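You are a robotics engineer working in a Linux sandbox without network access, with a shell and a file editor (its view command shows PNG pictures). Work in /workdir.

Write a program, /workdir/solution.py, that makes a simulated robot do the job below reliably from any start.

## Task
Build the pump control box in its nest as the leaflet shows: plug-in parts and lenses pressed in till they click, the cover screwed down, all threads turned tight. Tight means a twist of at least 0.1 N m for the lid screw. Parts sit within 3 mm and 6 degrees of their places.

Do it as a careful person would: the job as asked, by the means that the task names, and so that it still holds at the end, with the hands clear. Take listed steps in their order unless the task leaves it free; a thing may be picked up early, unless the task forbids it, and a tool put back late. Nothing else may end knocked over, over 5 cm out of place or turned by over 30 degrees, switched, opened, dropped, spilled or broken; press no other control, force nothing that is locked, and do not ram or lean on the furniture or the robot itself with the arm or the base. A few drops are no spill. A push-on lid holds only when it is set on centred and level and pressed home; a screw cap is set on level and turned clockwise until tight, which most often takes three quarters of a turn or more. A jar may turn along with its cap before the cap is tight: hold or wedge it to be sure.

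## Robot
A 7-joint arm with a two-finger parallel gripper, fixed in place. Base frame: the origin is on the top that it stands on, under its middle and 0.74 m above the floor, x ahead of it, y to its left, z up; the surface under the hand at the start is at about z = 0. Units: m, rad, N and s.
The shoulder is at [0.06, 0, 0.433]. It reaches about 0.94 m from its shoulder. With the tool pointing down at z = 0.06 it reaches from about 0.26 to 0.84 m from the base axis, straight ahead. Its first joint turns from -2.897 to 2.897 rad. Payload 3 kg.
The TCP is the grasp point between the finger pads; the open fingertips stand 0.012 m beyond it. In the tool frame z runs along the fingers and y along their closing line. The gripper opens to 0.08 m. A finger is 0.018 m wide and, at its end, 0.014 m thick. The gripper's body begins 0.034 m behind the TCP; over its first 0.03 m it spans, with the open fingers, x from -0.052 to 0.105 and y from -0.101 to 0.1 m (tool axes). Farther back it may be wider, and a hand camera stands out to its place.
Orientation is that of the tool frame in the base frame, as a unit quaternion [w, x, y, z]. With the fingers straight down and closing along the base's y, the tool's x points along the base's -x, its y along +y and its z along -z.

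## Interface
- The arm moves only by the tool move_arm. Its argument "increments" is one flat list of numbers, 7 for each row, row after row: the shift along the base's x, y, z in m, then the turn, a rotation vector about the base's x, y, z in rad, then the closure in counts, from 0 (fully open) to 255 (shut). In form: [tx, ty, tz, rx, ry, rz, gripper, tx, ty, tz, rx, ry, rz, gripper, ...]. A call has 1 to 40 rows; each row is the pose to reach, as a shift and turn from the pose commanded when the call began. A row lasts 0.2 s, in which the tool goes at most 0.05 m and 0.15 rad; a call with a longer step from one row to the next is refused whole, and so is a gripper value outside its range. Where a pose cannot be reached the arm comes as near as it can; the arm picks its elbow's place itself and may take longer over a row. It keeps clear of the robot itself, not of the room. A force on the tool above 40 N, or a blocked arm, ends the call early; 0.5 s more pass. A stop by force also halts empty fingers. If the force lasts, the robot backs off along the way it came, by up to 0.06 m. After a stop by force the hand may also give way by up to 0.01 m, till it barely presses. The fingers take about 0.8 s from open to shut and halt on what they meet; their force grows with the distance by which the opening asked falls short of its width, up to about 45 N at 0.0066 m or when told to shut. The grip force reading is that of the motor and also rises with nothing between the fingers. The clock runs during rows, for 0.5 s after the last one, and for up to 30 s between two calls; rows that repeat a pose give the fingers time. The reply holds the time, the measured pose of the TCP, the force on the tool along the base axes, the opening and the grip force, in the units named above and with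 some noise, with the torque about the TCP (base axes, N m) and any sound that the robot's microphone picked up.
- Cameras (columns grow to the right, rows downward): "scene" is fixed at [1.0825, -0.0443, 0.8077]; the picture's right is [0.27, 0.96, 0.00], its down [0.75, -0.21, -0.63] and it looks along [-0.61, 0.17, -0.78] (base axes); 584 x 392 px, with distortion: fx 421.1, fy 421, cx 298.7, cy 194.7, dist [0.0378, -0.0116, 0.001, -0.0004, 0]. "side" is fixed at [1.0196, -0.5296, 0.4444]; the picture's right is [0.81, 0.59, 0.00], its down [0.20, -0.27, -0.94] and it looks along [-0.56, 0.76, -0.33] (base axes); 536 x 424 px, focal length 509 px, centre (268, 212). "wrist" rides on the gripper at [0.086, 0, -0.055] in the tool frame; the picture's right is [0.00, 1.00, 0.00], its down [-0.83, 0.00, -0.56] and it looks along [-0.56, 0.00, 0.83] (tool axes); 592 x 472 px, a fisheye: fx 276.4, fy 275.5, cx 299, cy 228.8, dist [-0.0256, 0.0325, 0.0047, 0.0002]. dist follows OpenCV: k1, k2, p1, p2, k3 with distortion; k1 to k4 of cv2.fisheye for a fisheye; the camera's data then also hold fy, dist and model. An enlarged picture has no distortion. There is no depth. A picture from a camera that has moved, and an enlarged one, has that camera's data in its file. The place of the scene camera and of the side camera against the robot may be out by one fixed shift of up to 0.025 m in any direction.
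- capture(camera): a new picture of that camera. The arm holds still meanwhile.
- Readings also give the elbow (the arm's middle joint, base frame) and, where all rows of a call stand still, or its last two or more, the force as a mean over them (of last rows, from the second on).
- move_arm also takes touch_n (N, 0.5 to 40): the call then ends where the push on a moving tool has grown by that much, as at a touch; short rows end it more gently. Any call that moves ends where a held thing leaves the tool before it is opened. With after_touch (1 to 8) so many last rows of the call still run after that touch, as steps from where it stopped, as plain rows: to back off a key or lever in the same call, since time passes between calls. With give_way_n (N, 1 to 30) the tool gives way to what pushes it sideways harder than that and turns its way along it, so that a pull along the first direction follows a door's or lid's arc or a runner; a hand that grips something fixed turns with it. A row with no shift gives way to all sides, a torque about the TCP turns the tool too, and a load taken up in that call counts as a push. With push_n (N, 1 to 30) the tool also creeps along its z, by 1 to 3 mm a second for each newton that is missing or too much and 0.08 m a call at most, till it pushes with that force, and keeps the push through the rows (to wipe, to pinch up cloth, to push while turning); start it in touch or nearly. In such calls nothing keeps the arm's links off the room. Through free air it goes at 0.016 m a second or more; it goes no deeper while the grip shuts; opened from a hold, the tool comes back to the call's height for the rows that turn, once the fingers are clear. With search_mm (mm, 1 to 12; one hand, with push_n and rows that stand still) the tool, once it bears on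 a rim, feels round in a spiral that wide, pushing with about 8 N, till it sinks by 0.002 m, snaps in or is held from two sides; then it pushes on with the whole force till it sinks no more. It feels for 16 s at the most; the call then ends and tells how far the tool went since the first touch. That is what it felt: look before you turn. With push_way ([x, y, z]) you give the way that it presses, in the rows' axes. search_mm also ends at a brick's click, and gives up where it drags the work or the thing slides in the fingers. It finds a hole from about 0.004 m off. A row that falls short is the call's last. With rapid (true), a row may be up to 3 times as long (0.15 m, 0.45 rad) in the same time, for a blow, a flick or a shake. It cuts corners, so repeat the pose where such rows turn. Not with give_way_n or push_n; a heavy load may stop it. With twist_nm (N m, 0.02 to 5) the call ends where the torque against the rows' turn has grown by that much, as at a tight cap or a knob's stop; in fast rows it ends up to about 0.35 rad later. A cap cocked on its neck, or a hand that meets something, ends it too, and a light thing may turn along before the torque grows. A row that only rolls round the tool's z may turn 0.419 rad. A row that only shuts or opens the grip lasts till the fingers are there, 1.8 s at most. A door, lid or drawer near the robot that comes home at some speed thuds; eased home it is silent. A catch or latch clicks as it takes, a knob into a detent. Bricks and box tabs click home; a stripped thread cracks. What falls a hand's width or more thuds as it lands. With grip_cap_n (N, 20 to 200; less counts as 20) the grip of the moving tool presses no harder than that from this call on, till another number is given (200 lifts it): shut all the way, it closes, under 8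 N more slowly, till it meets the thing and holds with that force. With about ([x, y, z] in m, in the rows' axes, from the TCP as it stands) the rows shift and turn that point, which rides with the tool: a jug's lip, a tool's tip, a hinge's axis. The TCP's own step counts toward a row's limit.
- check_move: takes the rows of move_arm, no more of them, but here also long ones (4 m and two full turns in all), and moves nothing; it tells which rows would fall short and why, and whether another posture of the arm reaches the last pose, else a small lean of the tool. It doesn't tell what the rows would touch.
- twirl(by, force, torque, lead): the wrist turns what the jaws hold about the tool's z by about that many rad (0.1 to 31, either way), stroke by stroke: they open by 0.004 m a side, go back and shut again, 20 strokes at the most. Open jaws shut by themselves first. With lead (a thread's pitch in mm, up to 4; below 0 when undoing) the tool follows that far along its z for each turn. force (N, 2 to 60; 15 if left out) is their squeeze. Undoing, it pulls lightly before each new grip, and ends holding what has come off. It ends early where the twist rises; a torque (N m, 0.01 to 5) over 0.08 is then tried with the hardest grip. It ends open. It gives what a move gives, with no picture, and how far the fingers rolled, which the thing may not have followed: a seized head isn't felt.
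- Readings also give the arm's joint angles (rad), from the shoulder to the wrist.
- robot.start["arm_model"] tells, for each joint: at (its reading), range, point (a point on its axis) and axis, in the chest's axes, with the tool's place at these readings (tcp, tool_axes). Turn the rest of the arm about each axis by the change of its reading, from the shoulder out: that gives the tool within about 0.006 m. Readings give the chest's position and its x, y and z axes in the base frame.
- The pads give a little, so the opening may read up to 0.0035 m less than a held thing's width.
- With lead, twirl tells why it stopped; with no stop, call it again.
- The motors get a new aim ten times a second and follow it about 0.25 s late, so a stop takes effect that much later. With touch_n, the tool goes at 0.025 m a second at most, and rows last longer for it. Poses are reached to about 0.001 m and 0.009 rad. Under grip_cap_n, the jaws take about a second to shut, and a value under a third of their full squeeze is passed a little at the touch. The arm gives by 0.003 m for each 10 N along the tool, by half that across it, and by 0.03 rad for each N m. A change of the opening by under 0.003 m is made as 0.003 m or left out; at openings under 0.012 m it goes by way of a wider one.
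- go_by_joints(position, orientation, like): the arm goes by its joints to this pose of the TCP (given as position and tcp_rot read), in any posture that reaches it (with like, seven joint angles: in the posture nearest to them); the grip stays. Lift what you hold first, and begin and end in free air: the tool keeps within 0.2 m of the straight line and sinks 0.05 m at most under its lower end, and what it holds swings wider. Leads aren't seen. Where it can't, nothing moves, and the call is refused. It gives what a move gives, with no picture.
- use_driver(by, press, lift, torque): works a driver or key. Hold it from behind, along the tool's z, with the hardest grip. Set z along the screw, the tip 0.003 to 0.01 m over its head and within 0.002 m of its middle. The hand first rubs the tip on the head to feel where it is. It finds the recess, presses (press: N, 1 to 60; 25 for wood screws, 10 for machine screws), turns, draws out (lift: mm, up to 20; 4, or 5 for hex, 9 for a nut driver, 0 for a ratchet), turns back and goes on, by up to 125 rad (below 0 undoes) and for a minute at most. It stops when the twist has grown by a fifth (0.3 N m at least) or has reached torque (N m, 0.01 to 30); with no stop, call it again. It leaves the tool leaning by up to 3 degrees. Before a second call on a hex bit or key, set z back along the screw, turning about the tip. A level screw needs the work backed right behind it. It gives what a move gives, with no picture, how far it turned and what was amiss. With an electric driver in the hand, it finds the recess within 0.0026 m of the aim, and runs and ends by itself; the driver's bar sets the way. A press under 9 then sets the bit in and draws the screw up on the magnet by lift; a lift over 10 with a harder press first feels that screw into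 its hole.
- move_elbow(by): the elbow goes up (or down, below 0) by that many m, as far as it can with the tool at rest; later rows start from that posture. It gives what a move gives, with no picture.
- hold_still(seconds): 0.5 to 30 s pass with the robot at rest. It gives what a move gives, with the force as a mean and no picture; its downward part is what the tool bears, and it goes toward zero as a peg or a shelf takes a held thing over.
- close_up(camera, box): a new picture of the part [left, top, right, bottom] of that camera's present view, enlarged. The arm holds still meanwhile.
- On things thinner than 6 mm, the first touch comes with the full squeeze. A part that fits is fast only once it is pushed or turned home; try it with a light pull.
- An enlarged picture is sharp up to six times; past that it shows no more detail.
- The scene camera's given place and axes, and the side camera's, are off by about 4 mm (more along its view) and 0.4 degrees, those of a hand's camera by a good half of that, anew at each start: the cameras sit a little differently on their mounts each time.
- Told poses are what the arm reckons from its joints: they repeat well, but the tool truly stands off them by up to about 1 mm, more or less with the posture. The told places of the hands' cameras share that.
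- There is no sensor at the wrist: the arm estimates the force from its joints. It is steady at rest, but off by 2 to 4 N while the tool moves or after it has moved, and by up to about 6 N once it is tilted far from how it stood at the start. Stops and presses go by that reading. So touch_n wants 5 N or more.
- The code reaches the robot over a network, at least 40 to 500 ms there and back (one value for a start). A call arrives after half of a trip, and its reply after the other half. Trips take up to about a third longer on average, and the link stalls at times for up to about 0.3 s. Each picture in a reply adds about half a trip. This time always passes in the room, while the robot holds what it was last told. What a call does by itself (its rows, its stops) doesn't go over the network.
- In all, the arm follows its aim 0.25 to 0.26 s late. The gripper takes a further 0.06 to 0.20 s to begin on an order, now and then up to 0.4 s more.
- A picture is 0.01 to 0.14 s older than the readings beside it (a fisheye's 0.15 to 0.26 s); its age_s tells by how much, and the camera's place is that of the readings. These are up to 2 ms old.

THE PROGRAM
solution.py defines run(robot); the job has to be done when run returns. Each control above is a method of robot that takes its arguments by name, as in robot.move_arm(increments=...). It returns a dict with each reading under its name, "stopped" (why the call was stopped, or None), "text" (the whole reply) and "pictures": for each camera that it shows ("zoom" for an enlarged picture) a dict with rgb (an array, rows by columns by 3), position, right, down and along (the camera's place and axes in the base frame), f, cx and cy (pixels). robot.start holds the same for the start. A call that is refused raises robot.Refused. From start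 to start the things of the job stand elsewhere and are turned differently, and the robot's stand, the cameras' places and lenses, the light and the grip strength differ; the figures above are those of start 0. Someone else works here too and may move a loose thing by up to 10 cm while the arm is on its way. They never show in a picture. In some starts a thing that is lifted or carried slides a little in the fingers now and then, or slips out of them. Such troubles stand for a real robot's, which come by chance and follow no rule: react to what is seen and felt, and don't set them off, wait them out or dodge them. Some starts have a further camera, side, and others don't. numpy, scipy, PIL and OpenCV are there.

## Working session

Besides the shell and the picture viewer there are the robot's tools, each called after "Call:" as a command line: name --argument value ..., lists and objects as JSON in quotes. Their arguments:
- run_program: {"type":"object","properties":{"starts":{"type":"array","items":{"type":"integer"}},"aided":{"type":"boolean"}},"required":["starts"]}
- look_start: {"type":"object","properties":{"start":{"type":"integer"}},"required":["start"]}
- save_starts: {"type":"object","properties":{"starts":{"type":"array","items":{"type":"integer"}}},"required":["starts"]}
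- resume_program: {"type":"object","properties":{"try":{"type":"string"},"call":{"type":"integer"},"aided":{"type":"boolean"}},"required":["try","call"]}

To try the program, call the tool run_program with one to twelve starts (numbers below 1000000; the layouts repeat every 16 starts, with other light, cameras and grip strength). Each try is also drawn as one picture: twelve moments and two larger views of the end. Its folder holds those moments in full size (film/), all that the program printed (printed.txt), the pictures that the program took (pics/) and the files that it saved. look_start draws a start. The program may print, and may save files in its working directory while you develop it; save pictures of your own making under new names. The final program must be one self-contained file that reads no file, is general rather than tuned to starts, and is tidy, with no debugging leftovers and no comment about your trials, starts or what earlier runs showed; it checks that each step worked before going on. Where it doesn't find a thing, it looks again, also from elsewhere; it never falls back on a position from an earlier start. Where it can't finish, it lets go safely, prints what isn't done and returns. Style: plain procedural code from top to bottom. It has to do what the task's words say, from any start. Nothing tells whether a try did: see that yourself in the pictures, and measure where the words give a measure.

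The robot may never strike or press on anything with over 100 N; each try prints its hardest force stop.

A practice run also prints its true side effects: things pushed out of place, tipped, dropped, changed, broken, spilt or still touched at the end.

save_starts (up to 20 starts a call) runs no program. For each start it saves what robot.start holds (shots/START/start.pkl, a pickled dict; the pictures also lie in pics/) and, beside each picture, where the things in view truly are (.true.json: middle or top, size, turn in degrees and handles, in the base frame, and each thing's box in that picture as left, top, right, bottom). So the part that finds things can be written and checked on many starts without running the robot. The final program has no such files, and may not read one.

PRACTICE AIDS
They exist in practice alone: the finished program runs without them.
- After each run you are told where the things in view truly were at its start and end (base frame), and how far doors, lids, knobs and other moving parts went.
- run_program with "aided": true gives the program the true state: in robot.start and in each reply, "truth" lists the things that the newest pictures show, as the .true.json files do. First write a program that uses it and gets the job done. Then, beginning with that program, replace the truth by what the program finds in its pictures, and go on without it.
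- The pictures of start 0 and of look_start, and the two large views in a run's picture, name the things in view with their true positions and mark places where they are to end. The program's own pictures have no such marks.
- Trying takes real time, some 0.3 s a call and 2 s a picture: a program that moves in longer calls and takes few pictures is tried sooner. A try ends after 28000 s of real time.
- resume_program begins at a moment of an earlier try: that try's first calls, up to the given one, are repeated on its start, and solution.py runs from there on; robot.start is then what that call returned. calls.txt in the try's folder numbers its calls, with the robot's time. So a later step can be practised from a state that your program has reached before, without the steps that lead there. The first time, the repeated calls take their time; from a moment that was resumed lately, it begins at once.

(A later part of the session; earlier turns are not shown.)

```bash
cd /workdir; wc -l src/*.py dev/hooks.py; cat dev/mk.sh; cat src/a_core.py src/b_shapes.py
```

```text
  100 src/a_core.py
  168 src/b_shapes.py
   93 src/c_arm.py
   46 src/d_cam.py
  200 src/e_fit.py
  150 src/f_world.py
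  235 src/g_plan.py
  370 src/h_job.py
   61 dev/hooks.py
 1423 total
cd /workdir; cat src/*.py > /tmp/sol.py
if [ "$1" != final ]; then cat dev/hooks.py >> /tmp/sol.py; [ -n "$1" ] && cat "$1" >> /tmp/sol.py; fi
cp /tmp/sol.py solution.py; python3 -m py_compile solution.py && wc -l solution.py
"""Builds the pump control box in its nest, in the order of the leaflet.

Lengths are in mm, angles in rad, and a pose is a 4 x 4 matrix in the robot's base frame.
A thing's own frame lies in the middle of its underside, x along its long side.
"""
import itertools
import re
from types import SimpleNamespace

import cv2
import numpy as np
from numpy.linalg import inv, norm
from scipy.optimize import least_squares
from scipy.spatial.transform import Rotation

cell = SimpleNamespace()    # all that is known about the robot and the bench


# ---------------------------------------------------------------- poses

X, Y, Z = np.eye(3)
DOWN = np.diag([-1.0, 1.0, -1.0])


def rot(vector):
    return cv2.Rodrigues(np.asarray(vector, float))[0]


def rotvec(R):
    return Rotation.from_matrix(R).as_rotvec()


def frame(place, R=np.eye(3)):
    T = np.eye(4)
    T[:3, :3], T[:3, 3] = R, place
    return T


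def at(x, y, z=0.0, yaw=0.0):
    return frame((x, y, z), rot(yaw * Z))


def shifted(T, shift):
    return frame(T[:3, 3] + shift, T[:3, :3])


def apply(T, points):
    return np.asarray(points, float) @ T[:3, :3].T + T[:3, 3]


def unit(v):
    return v / (norm(v, axis=-1, keepdims=True) + 1e-12)


def wrap(angle):
    return (angle + np.pi) % (2 * np.pi) - np.pi


def heading(v):
    return np.arctan2(v[1], v[0])


def toward(angle):
    return np.array([np.cos(angle), np.sin(angle), 0.0])


def angle_between(a, b):
    return np.arctan2(norm(np.cross(a, b)), a @ b)


def swing(a, b):
    """The shortest turn from direction a to direction b, as a rotation vector."""
    return unit(np.cross(a, b)) * angle_between(a, b)


def hand(place, yaw, pitch=0.0):
    """A tool pose whose camera looks toward yaw; a positive pitch raises the camera."""
    return frame(place, rot(yaw * Z) @ rot(pitch * Y) @ DOWN)


def bearing(place):
    return heading(place - cell.shoulder)


def wrist_roll(T):
    """The tool's turn against the arm's plane, in the range of the last joint, and its lean."""
    lean = swing(-Z, T[:3, 2])
    yaw = heading(-(rot(-lean) @ T[:3, 0]))
    return wrap(yaw - bearing(T[:3, 3]) - 0.78) + 0.78, lean


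def glide(A, B, step, turn_step=0.13):
    """Evenly spaced tool poses from A (left out) to B."""
    (roll_a, lean_a), (roll_b, lean_b) = wrist_roll(A), wrist_roll(B)
    a, b = A[:3, 3], B[:3, 3]
    turn = roll_b - roll_a + wrap(bearing(b) - bearing(a))
    n = int(np.ceil(max(norm(b - a) / step, np.hypot(turn, norm(lean_b - lean_a)) / turn_step, 1)))
    return [frame(a + t * (b - a), rot(lean_a + t * (lean_b - lean_a))
                  @ rot((bearing(a) + roll_a + t * turn) * Z) @ DOWN)
            for t in np.arange(1, n + 1) / n]


# ---------------------------------------------------------------- shapes

def block(x, y, low, high, length, width, corner=0.0, edge=0.0):
    """An upright block: its middle, its half sizes, the radius of its corners and of its edges."""
    return [x, y, (low + high) / 2, length / 2, width / 2, (high - low) / 2, max(corner, edge), edge]


def drum(x, y, low, high, diameter, edge=0.0):
    return block(x, y, low, high, diameter, diameter, diameter / 2, edge)


def girdle(half_x, half_y, corner, spacing):
    """Points round a rounded rectangle, and the outward direction at each."""
    a, b = half_x - corner, half_y - corner
    ends = np.cumsum([0, 2 * b, np.pi / 2 * corner, 2 * a, np.pi / 2 * corner])
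    count = max(4, int(ends[-1] / spacing))
    along = (np.arange(count) + 0.5) / count * ends[-1]
    turn = np.interp(along, ends, np.array([0, 0, 1, 1, 2]) * np.pi / 2)
    out = np.c_[np.cos(turn), np.sin(turn), 0 * turn]
    points = corner * out + np.c_[np.interp(along, ends, [a, a, a, -a, -a]),
                                  np.interp(along, ends, [-b, b, b, b, b]), 0 * turn]
    return np.r_[points, -points], np.r_[out, -out]


def edges_of(solid, owner, spacing):
    """Rows of: point on the core, normals of the two faces that meet there, direction, radius, owner."""
    middle, (hx, hy, hz), corner, edge = np.array(solid[:3]), solid[3:6], solid[6], solid[7]
    points, outs = girdle(hx - edge, hy - edge, corner - edge, min(spacing, (hx + hy) / 3))
    if hz == 0:
        return [[*(middle + p), *Z, *-Z, *np.cross(Z, out), 0, -1] for p, out in zip(points, outs)]
    rows = [[*(middle + p + up * (hz - edge) * Z), *(up * Z), *out, *np.cross(Z, out), edge, owner]
            for up in (-1, 1) for p, out in zip(points, outs)]
    heights = np.arange(edge - hz + min(spacing / 2, hz - edge), hz - edge, spacing)
    return rows + [[*(middle + [i * (hx - corner), j * (hy - corner), z]), *(i * X), *(j * Y), *Z, corner, owner]
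                   for i in (-1, 1) for j in (-1, 1) for z in heights]


def skin_of(solids, spacing):
    """Points on the sides and the underside of solids."""
    points = []
    for solid in solids:
        ring = girdle(solid[3], solid[4], solid[6], spacing)[0]
        heights = np.linspace(-solid[5], solid[5], 2 + int(2 * solid[5] / spacing))
        points += [ring + solid[:3] + z * Z for z in heights] + [ring / 2 + solid[:3] - solid[5] * Z]
    return np.vstack(points)


def shape(solids, colour, marks=(), extras=(), signs=(), repeat=2 * np.pi, rolls=(), **handling):
    """Solids and flat marks are matched in pictures, extras only take up room, signs are coloured spots.

    repeat is the turn after which it looks the same; rolls are the turns that lay it down.
    handling: the solid to take it by, how far the fingers may overlap that and how hard they
    may squeeze, the depth of its seat, how far the hand may lean there, and whether it clicks.
    """
    solids = np.array(solids, float)
    low, high = (solids[:, :3] - solids[:, 3:6]).min(0), (solids[:, :3] + solids[:, 3:6]).max(0)
    radius, middle = norm(high - low) / 2, (low + high) / 2
    edges = [row for owner, solid in enumerate([*solids, *marks]) for row in edges_of(solid, owner, radius / 16)]
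    skin = skin_of(solids, radius / 10)
    rests = [frame(-(R @ middle) * [1, 1, 0] - (skin @ R[2]).min() * Z, R)
             for R in map(rot, np.radians([(0, 0, 0), *rolls]))]
    return SimpleNamespace(solids=np.array([*solids, *extras], float), matched=len(solids), edges=np.array(edges),
                           skin=skin, size=high - low, middle=middle, radius=radius, colour=colour,
                           signs=signs or [(colour, middle + 0.7 * (skin[::7] - middle))], repeat=repeat, rests=rests,
                           patch=0.15 * radius ** 2, **{"handle": 0, "clicks": False, "squeeze": 200, "lean": 0.02, **handling})


def plug(length, width, height, colour):
    return shape([block(0, 0, 8, height, length, width, edge=1.0), block(0, 0, 0, 8, length - 3, width - 3)], colour,
                 repeat=np.pi, rolls=[(90, 0, 0), (0, 90, 0), (180, 0, 0)], overlaps=(14, 10, 7, 5), entry=9, clicks=True)


def lens(colour):
    return shape([drum(0, 0, 6, 20, 16.8, edge=4), drum(0, 0, 0, 6, 12)], colour,
                 repeat=0, rolls=[(90, 0, 0), (180, 0, 0)], overlaps=(12, 9), entry=6, clicks=True)


def streak(x0, x1, y, z):
    return np.linspace((x0, y, z), (x1, y, z), 9)


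SHAPES = {
    "mains plug": plug(26, 12, 25, "orange"),
    "motor plug": plug(33, 12, 25, "green"),
    "sensor plug": plug(19, 12, 25, "grey"),
    "fuse": plug(28, 10, 24, "red"),
    "module": plug(35, 8, 32, "yellow"),
    "relay": plug(29, 17, 36, "blue"),
    "capacitor": shape([drum(0, 0, 8, 43, 28, edge=1.0), drum(0, 0, 0, 8, 23)], "grey",
                       repeat=0, rolls=[(90, 0, 0), (180, 0, 0)], overlaps=(14, 10, 7), entry=9, clicks=True),
    "grommet": shape([block(0, 0, 0, 18, 20.5, 10.9), *(block(0, y, 0, 18, 26, 3.55) for y in (-3.73, 3.73))], "black",
                     repeat=np.pi, rolls=[(90, 0, 0), (0, 90, 0)], overlaps=(12, 8, 5), squeeze=20, entry=18, lean=0.36),
    "green lens": lens("green"),
    "red lens": lens("red"),
    "screw": shape([drum(0, 0, 20, 24, 10.8, edge=0.8), drum(0, 0, 0, 20, 6)], "grey",
                   repeat=0, rolls=[(83, 0, 0), (180, 0, 0)], overlaps=(3.6,), entry=16, lean=1.1),
}

SOCKETS = [("relay", 46, 34), ("capacitor", -46, 32), ("module", 0, 36), ("fuse", -46, -4), ("fuse", 46, -4),
           ("sensor plug", 46, -40), ("motor plug", 0, -40), ("mains plug", -46, -40)]

SHAPES["board"] = shape(
    [block(0, 0, 0, 2, 150, 114, corner=3), block(0, -4, 2, 28, 28, 20),
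     *(block(x, y, 2, 11, *(SHAPES[kind].size[:2] + 2.6), corner=15.3 * (kind == "capacitor")) for kind, x, y in SOCKETS)],
    "green", marks=[drum(x, y, 2, 2, 6) for x in (-68, 68) for y in (-50, 50)],
    signs=[("green", np.r_[streak(-60, 60, 53, 2), streak(-60, 60, -53, 2), streak(-70, 70, 14, 2)]),
           ("yellow", np.r_[streak(-16, 16, 31.7, 10), streak(-16, 16, 40.3, 10)])],
    handle=1, overlaps=(14, 10), entry=8, lean=0.36)

SHAPES["cover"] = shape(
    [block(0, 0, 0, 42, 200, 152, corner=5, edge=2), block(0, 0, 42, 58, 82, 37, edge=2)], "teal",
    marks=[*(drum(x, 0, 42, 42, 6.4) for x in (-86, 86)), *(drum(x, -48, 42, 42, 12) for x in (-26, 26)),
           block(0, 50, 42, 42, 36.6, 14)],
    signs=[("teal", np.r_[streak(-80, 80, 30, 42), streak(-80, 80, -30, 42)]),
           ("teal", np.r_[streak(-16, 16, -45, 42), streak(-16, 16, -55, 42)]),
           ("lemon", np.r_[streak(-16, 16, 45, 42), streak(-16, 16, 55, 42)])],
    handle=1, overlaps=(13, 10), entry=14, lean=0.36)

SHAPES["base"] = shape(
    [block(0, 0, 10, 14, 200, 152, corner=5), block(0, 74.5, 14, 32, 192, 3),
     *(block(x, 0, 14, 32, 3, 144) for x in (-98.5, 98.5)),
     *(block(x, -74.5, 14, 32, length, 3) for x, length in ((-76.25, 39.5), (-23, 25), (23, 25), (76.25, 39.5))),
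     *(drum(x, 0, 14, 70.7, 12) for x in (-86, 86))], "teal",
    marks=[*(drum(x, 0, 70.7, 70.7, 5.2) for x in (-86, 86)),
           *(drum(x, y, 20, 20, 9.8) for x in (-68, 68) for y in (-42, 58))],
    extras=[block(0, 0, 0, 10, 236, 188), *(block(x, y, 14, 40, 12, 12) for x in (-91, 91) for y in (-67, 67))])

SHAPES["strip"] = shape([block(67.5, 0, 0, 8, 167, 32, corner=4), block(112.5, 0, 8, 14, 74, 24, corner=3)], "white",
                        signs=[("green", streak(-3, 3, 0, 18)), ("red", streak(42, 48, 0, 18))])
SHAPES["driver"] = shape([block(0, 0, 0, 65, 70, 106)], "black", repeat=np.pi,
                         extras=[drum(0, 0, 65, 125, 36), block(0, 0, 110, 250, 56, 56, corner=12)],
                         signs=[("black", streak(-30, 30, 0, 30)),
                                *(("orange", np.r_[streak(-15, 15, -10, z), streak(-15, 15, 10, z)]) for z in (200, 140))])
SHAPES["leaflet"] = shape([block(0, 0, -1, 0, 422, 303)], "white",
                          signs=[("teal", np.r_[streak(-185, -20, 75, 0), streak(130, 175, -22, 0)]),
                                 ("teal", np.r_[streak(-180, 190, -92, 0), streak(-160, 190, -125, 0)]),
                                 ("grey", np.vstack([streak(-200, 200, y, 0) for y in (-147, -60, 31, 135)]))])
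SHAPES["base"].rests = SHAPES["strip"].rests = [np.eye(4)]
SHAPES["leaflet"].rests = [frame(135 * Z, rot(np.radians(60) * X))]
SHAPES["strip"].patch = 100

STAND = np.array([block(-62, 40, 65, 100, 418, 350), block(20, 0, 100, 245, 230, 190, corner=90),
                  drum(60, 0, 100, 520, 120), drum(-200, 150, 0, 900, 120)])


def hand_solids(opening):
    """What of the hand hides things from its camera, in the tool frame."""
    return np.array([block(0, 0, -110, -31, 30, 204),
                     *(block(0, side * (opening / 2 + 7), -7, 12.5, 19, 14) for side in (-1, 1)),
                     *(block(0, side * (opening / 2 + 16), -35, -7, 24, 30) for side in (-1, 1))])


def depth_in(solids, points):
    """The distance of points from the nearest solid, below zero inside it."""
    q = np.abs(points[:, None] - solids[:, :3]) - solids[:, 3:6]
    flat = q[..., :2] + solids[:, 6:7]
    side = norm(np.maximum(flat, 0), axis=-1) + np.minimum(flat.max(-1), 0) - solids[:, 6]
    return (np.hypot(np.maximum(side, 0), np.maximum(q[..., 2], 0)) + np.minimum(np.maximum(side, q[..., 2]), 0)).min(1)


def blocked(solids, points, eye):
    """For each point and each solid, whether the solid lies between the point and the eye."""
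    half = solids[:, 3:6] + 0.03 - 0.12 * solids[:, 6:7] * [1, 1, 0]
    ray = (eye - points + 1e-9)[:, None]
    middle, spread = (solids[:, :3] - points[:, None]) / ray, half / np.abs(ray)
    return np.maximum((middle - spread).max(-1), 0) < np.minimum((middle + spread).min(-1), 1)
```

```bash
cd /workdir; cat src/c_arm.py src/d_cam.py src/e_fit.py
```

```text
# ---------------------------------------------------------------- the arm

class Setback(Exception):
    """A step has not worked out."""


def note(reply):
    """Keeps the readings of a reply."""
    if "position" in reply:
        w, x, y, z = reply["tcp_rot"]
        cell.tool = frame(1000 * np.array(reply["position"]), Rotation.from_quat([x, y, z, w]).as_matrix())
        cell.gap = 1000 * reply["finger_gap"]
        cell.force = np.array(reply["contact_force"])
        cell.elbow = 1000 * np.array(reply["elbow"])
    cell.heard += str(reply.get("heard", ""))
    return reply


def rows_for(poses):
    closure = float(np.clip(255 * (1 - cell.opening / 80), 0, 255))
    return [float(v) for T in poses for v in
            (*(T[:3, 3] - cell.aim[:3, 3]) / 1000, *rotvec(T[:3, :3] @ cell.aim[:3, :3].T), closure)]


def send(poses, **options):
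    """Runs the tool through the poses, 0.2 s each; gives the reason of a stop, or None."""
    for first in range(0, len(poses), 22):
        part = poses[first:first + 22]
        moved = norm(part[-1][:3, 3] - cell.aim[:3, 3])
        reply = note(cell.robot.move_arm(increments=rows_for(part), **options))
        cell.aim = part[-1]
        miss = cell.tool[:3, 3] - cell.aim[:3, 3]
        twist = rotvec(cell.tool[:3, :3] @ cell.aim[:3, :3].T)
        if reply["stopped"] or "push_n" in options:
            cell.aim = cell.tool if norm(twist) > 0.015 else shifted(cell.aim, miss)
            return reply["stopped"]
        if moved > 1.5:
            share = 1.0 if norm(miss) > 2 or norm(twist) > 0.03 else 0.4
            turn = rot(share * twist) if moved > 20 else np.eye(3)
            cell.aim = frame(cell.aim[:3, 3] + share * miss, turn @ cell.aim[:3, :3])
    return None


def move(*goals, step=30.0, **options):
    """Moves in straight lines through the goals, step mm in each row, and rests a moment at each."""
    poses, last = [], cell.aim
    for goal in goals:
        poses += glide(last, goal, step) + [goal]
        last = goal
    stop = send(poses, **options)
    if stop:
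        raise Setback(stop)


def apart(A, B):
    """How far two tool poses differ, a radian counting as 50 mm."""
    return norm(A[:3, 3] - B[:3, 3]) + 50 * norm(rotvec(A[:3, :3] @ B[:3, :3].T))


def backed(tool, distance):
    return tool @ at(0, 0, -distance)


def settle(goal):
    """Brings the tool exactly over a goal. Small moves up and down shake off the joints' friction."""
    move(goal, step=8)
    for attempt in range(6):
        if norm((cell.tool - goal)[:2, 3]) < 0.35:
            break
        move(shifted(goal, 2 * (1 - attempt % 2) * Z))


def press(force, rounds=7, **options):
    """Creeps down with that force till the tool sinks no more."""
    for _ in range(rounds):
        height = cell.tool[2, 3]
        stop = send([cell.aim] * 9, push_n=force, push_way=[0, 0, -1], **options)
        if stop or height - cell.tool[2, 3] < 1.5:
            break


def set_fingers(opening, **options):
    cell.opening = opening
    send([cell.aim], **options)


def raise_elbow():
    """Brings the elbow back over the arm when it has drifted to one side."""
    side = toward(bearing(cell.tool[:3, 3] - 207 * cell.tool[:3, 2]) + np.pi / 2)
    if abs((cell.elbow - cell.shoulder) @ side) > 60:
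        note(cell.robot.move_elbow(by=0.2))


# ---------------------------------------------------------------- the hand camera

def nudge(x):
    """A small displacement: three shifts in mm, three turns in degrees."""
    return frame(x[:3], rot(np.radians(x[3:6])))


def told_pose(picture):
    u, _, vt = np.linalg.svd(np.array([picture[axis] for axis in ("right", "down", "along")]).T)
    return frame(1000 * np.array(picture["position"]), u @ vt)


def view_of(picture):
    told = told_pose(picture)
    return SimpleNamespace(rgb=picture["rgb"], told=told, pose=told @ cell.eye, tool=cell.tool,
                           f=np.array([picture["f"], picture.get("fy", picture["f"])]),
                           centre=np.array([picture["cx"], picture["cy"]]),
                           fisheye=picture["dist"] if picture.get("model") == "fisheye" else None,
                           size=np.array(picture["rgb"].shape[1::-1]), gap=cell.gap, tints={},
                           soft=cv2.GaussianBlur(np.sqrt(picture["rgb"].astype(np.float32)), (0, 0), 0.8))


def project(view, points, pose=None):
    pose = view.pose if pose is None else pose
    p = (np.asarray(points, float) - pose[:3, 3]) @ pose[:3, :3]
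    if view.fisheye is None:
        return p[..., :2] / np.maximum(p[..., 2:], 1.0) * view.f + view.centre
    r = norm(p[..., :2], axis=-1, keepdims=True) + 1e-9
    t = np.arctan2(r, p[..., 2:])
    k = view.fisheye
    return p[..., :2] / r * t * (1 + k[0] * t ** 2 + k[1] * t ** 4 + k[2] * t ** 6 + k[3] * t ** 8) * view.f + view.centre


def capture():
    return view_of(note(cell.robot.capture(camera="wrist"))["pictures"]["wrist"])


def enlarge(place, radius):
    """An enlarged picture of what lies within radius of a place."""
    eye = cell.tool @ cell.mount @ cell.eye
    half = np.clip(cell.lens.f[0] * np.arctan(radius / norm(place - eye[:3, 3])), 36, 200)
    middle = np.clip(project(cell.lens, place, eye), half, cell.lens.size - half)
    box = [int(v) for v in (*(middle - half), *(middle + half))]
    return view_of(note(cell.robot.close_up(camera="wrist", box=box))["pictures"]["zoom"])


# ---------------------------------------------------------------- matching shapes to pictures

HUES = {"red": (3, 9), "orange": (23, 9), "yellow": (44, 11), "lemon": (62, 22), "green": (125, 22), "teal": (171, 12),
        "blue": (218, 22)}


def ramp(values, none, full):
    return np.clip((values - none) / (full - none), 0, 1)


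def tint(view, colour):
    """How surely each pixel has a colour, from 0 to 1."""
    if colour not in view.tints:
        balanced = (cv2.GaussianBlur(view.rgb.astype(float), (0, 0), 0.7) / cell.grey).astype(np.float32)
        hue, saturation, value = cv2.split(cv2.cvtColor(balanced, cv2.COLOR_RGB2HSV))
        if colour in HUES:
            middle, spread = HUES[colour]
            off = np.abs((hue - middle + 180) % 360 - 180)
            sure = ramp(saturation, 0.2, 0.45) * ramp(off, spread + 5, spread) * ramp(value, 8, 16)
        elif colour == "black":
            usual = cv2.medianBlur(cv2.resize(view.rgb[..., 1], (64, 64), interpolation=cv2.INTER_AREA), 31)
            sure = ramp(value / (cv2.resize(usual, view.size) + 1.0), 0.7, 0.45) * ramp(saturation * value, 30, 20)
        elif colour == "white":
            sure = ramp(value / np.percentile(value, 97), 0.5, 1.0) * ramp(saturation, 0.4, 0.25)
        else:
            sure = ramp(saturation, 0.4, 0.25)
        view.tints[colour] = sure.astype(np.float32)
    return view.tints[colour]


def in_sight(view, points, others):
    """Which points lie in the picture with nothing in front of them."""
    eye, spots = view.pose[:3, 3], project(view, points)
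    seen = ((spots > 4) & (spots < view.size - 5)).all(1) & (unit(points - eye) @ view.pose[:3, 2] > 0.5)
    for solids, T in others:
        seen &= ~blocked(solids, apply(inv(T), points), apply(inv(T), eye)).any(1)
    return seen


def outline(view, form, pose, others=()):
    """The edges of a shape that a view can show, as points in the shape's frame and in the picture."""
    eye = apply(inv(pose), view.pose[:3, 3])
    core, first, second, along = (form.edges[:, k:k + 3] for k in (0, 3, 6, 9))
    radius, owner = form.edges[:, 12], form.edges[:, 13]
    ray = unit(eye - core)
    a, b = (first * ray).sum(1), (second * ray).sum(1)
    crease = (a > 0) & (b > 0)
    out = unit(np.where(crease[:, None], first + second, abs(b)[:, None] * first + abs(a)[:, None] * second))
    points = core + radius[:, None] * out + 0.1 * ray * (owner < 0)[:, None]
    keep = np.flatnonzero((a * b < 0) | (crease & (radius < 2.5) & (np.minimum(a, b) > 0.1)))
    rest = owner[:, None] != np.arange(len(form.solids))
    keep = keep[~(blocked(form.solids, points[keep], eye) & rest[keep]).any(1)]
    beside = points[keep] + 0.5 * out[keep]
    backed = (blocked(form.solids, beside - 300 * ray[keep], eye) & rest[keep])[:, :form.matched].any(1)
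    outer = ~backed & (owner[keep] >= 0) & ~crease[keep]
    spots, ahead, aside = project(view, apply(pose, [points[keep], points[keep] + along[keep], beside]))
    across = unit(ahead - spots)[:, ::-1] * [1, -1]
    scale = view.f[0] / norm(points[keep] - eye, axis=1)
    weight = np.where(crease[keep], 0.3, 1.0) * np.clip(norm(ahead - spots, axis=1) / scale, 0.1, 1)
    seen = in_sight(view, apply(pose, points[keep]), others)
    across *= np.where((across * (aside - spots)).sum(1, keepdims=True) < 0, -1, 1)
    return SimpleNamespace(points=points[keep][seen], spots=spots[seen], across=across[seen], scale=scale[seen],
                           outer=outer[seen], weight=weight[seen] / max(weight.sum(), 1))


def trace(view, form, pose, reach, others=()):
    """Looks across each edge of a shape, reach mm to either side, for the edge in the picture."""
    edge = outline(view, form, pose, others)
    if len(edge.points) < 5:
        return None
    span = max(2.0, reach * np.median(edge.scale))
    steps = np.arange(-np.ceil(span) - 2.5, np.ceil(span) + 2.6, 0.5)
    line = edge.spots[:, None] + steps[:, None] * edge.across[:, None]
    grids = [(line + aside * edge.across[:, None, ::-1] * [1, -1]).astype(np.float32) for aside in range(-2, 3)]
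    light, colour = (np.mean([cv2.remap(layer, grid, None, cv2.INTER_LINEAR, borderMode=cv2.BORDER_REPLICATE)
                              for grid in grids], 0) for layer in (view.soft, tint(view, form.colour)))
    slope, steps = norm(light[:, 5:-3] - light[:, 3:-5], axis=2), steps[5:-5]
    left, middle, right = slope[:, :-2], slope[:, 1:-1], slope[:, 2:]
    peaks = middle * ((middle >= left) & (middle > right))
    leaves = ramp(colour[:, :-10] - colour[:, 10:], 0.1, 0.6) * edge.outer[:, None]
    best = np.arange(len(line)), (np.sqrt(peaks) * (0.15 + leaves) * np.exp(-(steps / span) ** 2)).argmax(1)
    offset = steps[best[1]] + 0.25 * (left - right)[best] / np.minimum((left - 2 * middle + right)[best], -1e-3)
    strength = ramp(peaks[best], 0.1, 0.3)
    close = np.exp(-(offset / np.maximum(1.0, (0.35 + form.radius / 200) * edge.scale)) ** 2)
    return SimpleNamespace(view=view, points=edge.points, spots=edge.spots + offset[:, None] * edge.across,
                           across=edge.across / edge.scale[:, None],
                           weight=edge.weight * strength * (1 + min(reach, 3) * leaves[best]),
                           shown=edge.weight.sum(), support=edge.weight @ (strength * close) / edge.weight.sum())


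def signs_agree(view, form, pose, others):
    """How well the picture has a shape's colours where they belong, from 0 to 1."""
    agree = 1.0
    for colour, points in form.signs:
        points = apply(pose, points)
        u, v = np.round(project(view, points[in_sight(view, points, others)])).astype(int).T
        if len(u) > 2:
            agree *= ramp(tint(view, colour)[v, u].mean(), -0.1, 0.25)
    return agree


def fit(views, form, pose, slack, reaches, others=(), axes=np.eye(3), eye_slack=np.zeros(6)):
    """Moves a shape till its edges lie on those in the pictures.

    slack tells how far each of the six ways of a nudge is expected to go, along the given axes;
    eye_slack does the same for the camera on its mount.
    """
    pivot = frame(apply(pose, form.middle), axes)
    slack, x = np.r_[slack, eye_slack], np.zeros(12)
    free = np.flatnonzero(slack)

    def moved(x):
        return pivot @ nudge(x[:6] * slack[:6]) @ inv(pivot) @ pose, cell.eye @ nudge(x[6:] * slack[6:])

    def misses(x):
        T, eye = moved(x)
        return np.concatenate([((project(t.view, apply(T, t.points), t.view.told @ eye) - t.spots) * t.across).sum(1)
                               for t in traces])

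    for reach in reaches:
        for view in views:
            view.pose = view.told @ moved(x)[1]
        traces = [t for t in (trace(view, form, moved(x)[0], reach, others) for view in views) if t]
        if not traces:
            return SimpleNamespace(pose=pose, eye=cell.eye, support=0.0, shown=0.0)
        miss = misses(x)
        slopes = np.array([misses(x + 0.01 * np.eye(12)[k]) - miss for k in free]).T / 0.01
        trust, step = 1500 * np.concatenate([t.weight for t in traces]), np.zeros(len(free))
        for _ in range(6):
            weight = trust / (1 + ((miss + slopes @ step) / (0.35 * reach)) ** 2)
            step = -np.linalg.solve(slopes.T * weight @ slopes + np.eye(len(free)), slopes.T @ (weight * miss) + x[free])
        x[free] += step
    pose, eye = moved(x)
    return SimpleNamespace(pose=pose, eye=eye, shown=np.mean([t.shown for t in traces]),
                           support=np.mean([t.support * signs_agree(t.view, form, pose, others) for t in traces]))


def ground(view, spots, height):
    """Where the rays through pixels meet a level plane."""
    flat = (np.asarray(spots, float) - view.centre) / view.f
    if view.fisheye is None:
        rays = np.concatenate([flat, np.ones_like(flat[..., :1])], -1)
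    else:
        angles = np.linspace(0, 1.5, 300)
        bent = angles * (1 + sum(k * angles ** (2 * i + 2) for i, k in enumerate(view.fisheye)))
        angle = np.interp(norm(flat, axis=-1, keepdims=True), bent, angles)
        rays = np.concatenate([unit(flat) * np.sin(angle), np.cos(angle)], -1)
    rays = rays @ view.pose[:3, :3].T
    return view.pose[:3, 3] + rays * (height - view.pose[2, 3]) / np.minimum(rays[..., 2:], -0.05)


def edge_maps(view, corner, zoom, size):
    """For eight directions, how well an edge runs near each pixel of a rescaled cut-out."""
    soft = cv2.GaussianBlur(view.soft, (0, 0), 0.6 / zoom)
    cut = cv2.warpAffine(soft, np.c_[zoom * np.eye(2), -zoom * corner], (size, size), borderMode=cv2.BORDER_REPLICATE)
    dx, dy = cv2.Sobel(cut, cv2.CV_32F, 1, 0) / 8, cv2.Sobel(cut, cv2.CV_32F, 0, 1) / 8
    full = np.sqrt((dx ** 2 + dy ** 2).sum(2)) + 1e-6
    maps = []
    for angle in np.arange(8) * np.pi / 8:
        part = norm(dx * np.cos(angle) + dy * np.sin(angle), axis=2)
        sharp = part - 0.8 * cv2.blur(part, (9, 9))
        edge = np.clip(sharp / 0.3, 0, 1) * (part / full) ** 6
        maps.append(cv2.GaussianBlur(cv2.dilate(edge.astype(np.float32), np.ones((3, 3))), (0, 0), 1.0))
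    return np.array(maps)


def match(view, form, place, radius, rests, others):
    """The best pose of a shape that rests, in one of the given ways, within radius of a place."""
    grain = form.radius / 36
    middle = place + apply(rests[0], form.middle)[2] * Z
    zoom = norm(middle - view.pose[:3, 3]) / view.f[0] / grain
    size = 2 * (int(1.5 * radius / grain) + 80)
    corner = project(view, middle) - size / 2 / zoom
    maps = edge_maps(view, corner, zoom, size)
    steps = np.arange(-radius, radius + grain, 2 * grain)
    shifts = np.array([(x, y, 0) for x in steps for y in steps if np.hypot(x, y) < radius + 2 * grain])
    found = []
    for rest in rests:
        scores, poses = [], []
        for yaw in np.arange(0, (form.repeat if abs(rest[2, 2]) > 0.9 else 2 * np.pi) + 0.01, np.radians(5)):
            pose = at(*place, yaw) @ rest
            edge = outline(view, form, pose, others[-1:])
            some = slice(None, None, 1 + len(edge.points) // 90)
            spots = project(view, apply(pose, edge.points[some]) + shifts[:, None])
            cells = np.clip((spots - corner) * zoom + 0.5, 0, size - 1).astype(int)
            way = np.round(heading(edge.across[some].T) * 8 / np.pi).astype(int) % 8
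            score = maps[way, cells[..., 1], cells[..., 0]] @ edge.weight[some] * some.step
            for colour, points in form.signs:
                spots = project(view, apply(pose, points[::1 + len(points) // 40]) + shifts[:, None])
                cells = np.clip(spots + 0.5, 0, view.size - 1).astype(int)
                score += 0.4 * tint(view, colour)[cells[..., 1], cells[..., 0]].mean(1)
            scores.append(score.max())
            poses.append(shifted(pose, shifts[score.argmax()]))
        scores = np.array(scores)
        peaks = scores * (scores >= np.maximum(np.roll(scores, 1), np.roll(scores, -1)))
        found += [fit([view], form, poses[k], (9, 9, 0, 0, 0, 9), grain * np.array([6, 4, 3, 2, 1, 1]), others)
                  for k in np.argsort(-peaks)[:4]]
    return max(found, key=lambda result: result.support * min(result.shown, 0.7))
```

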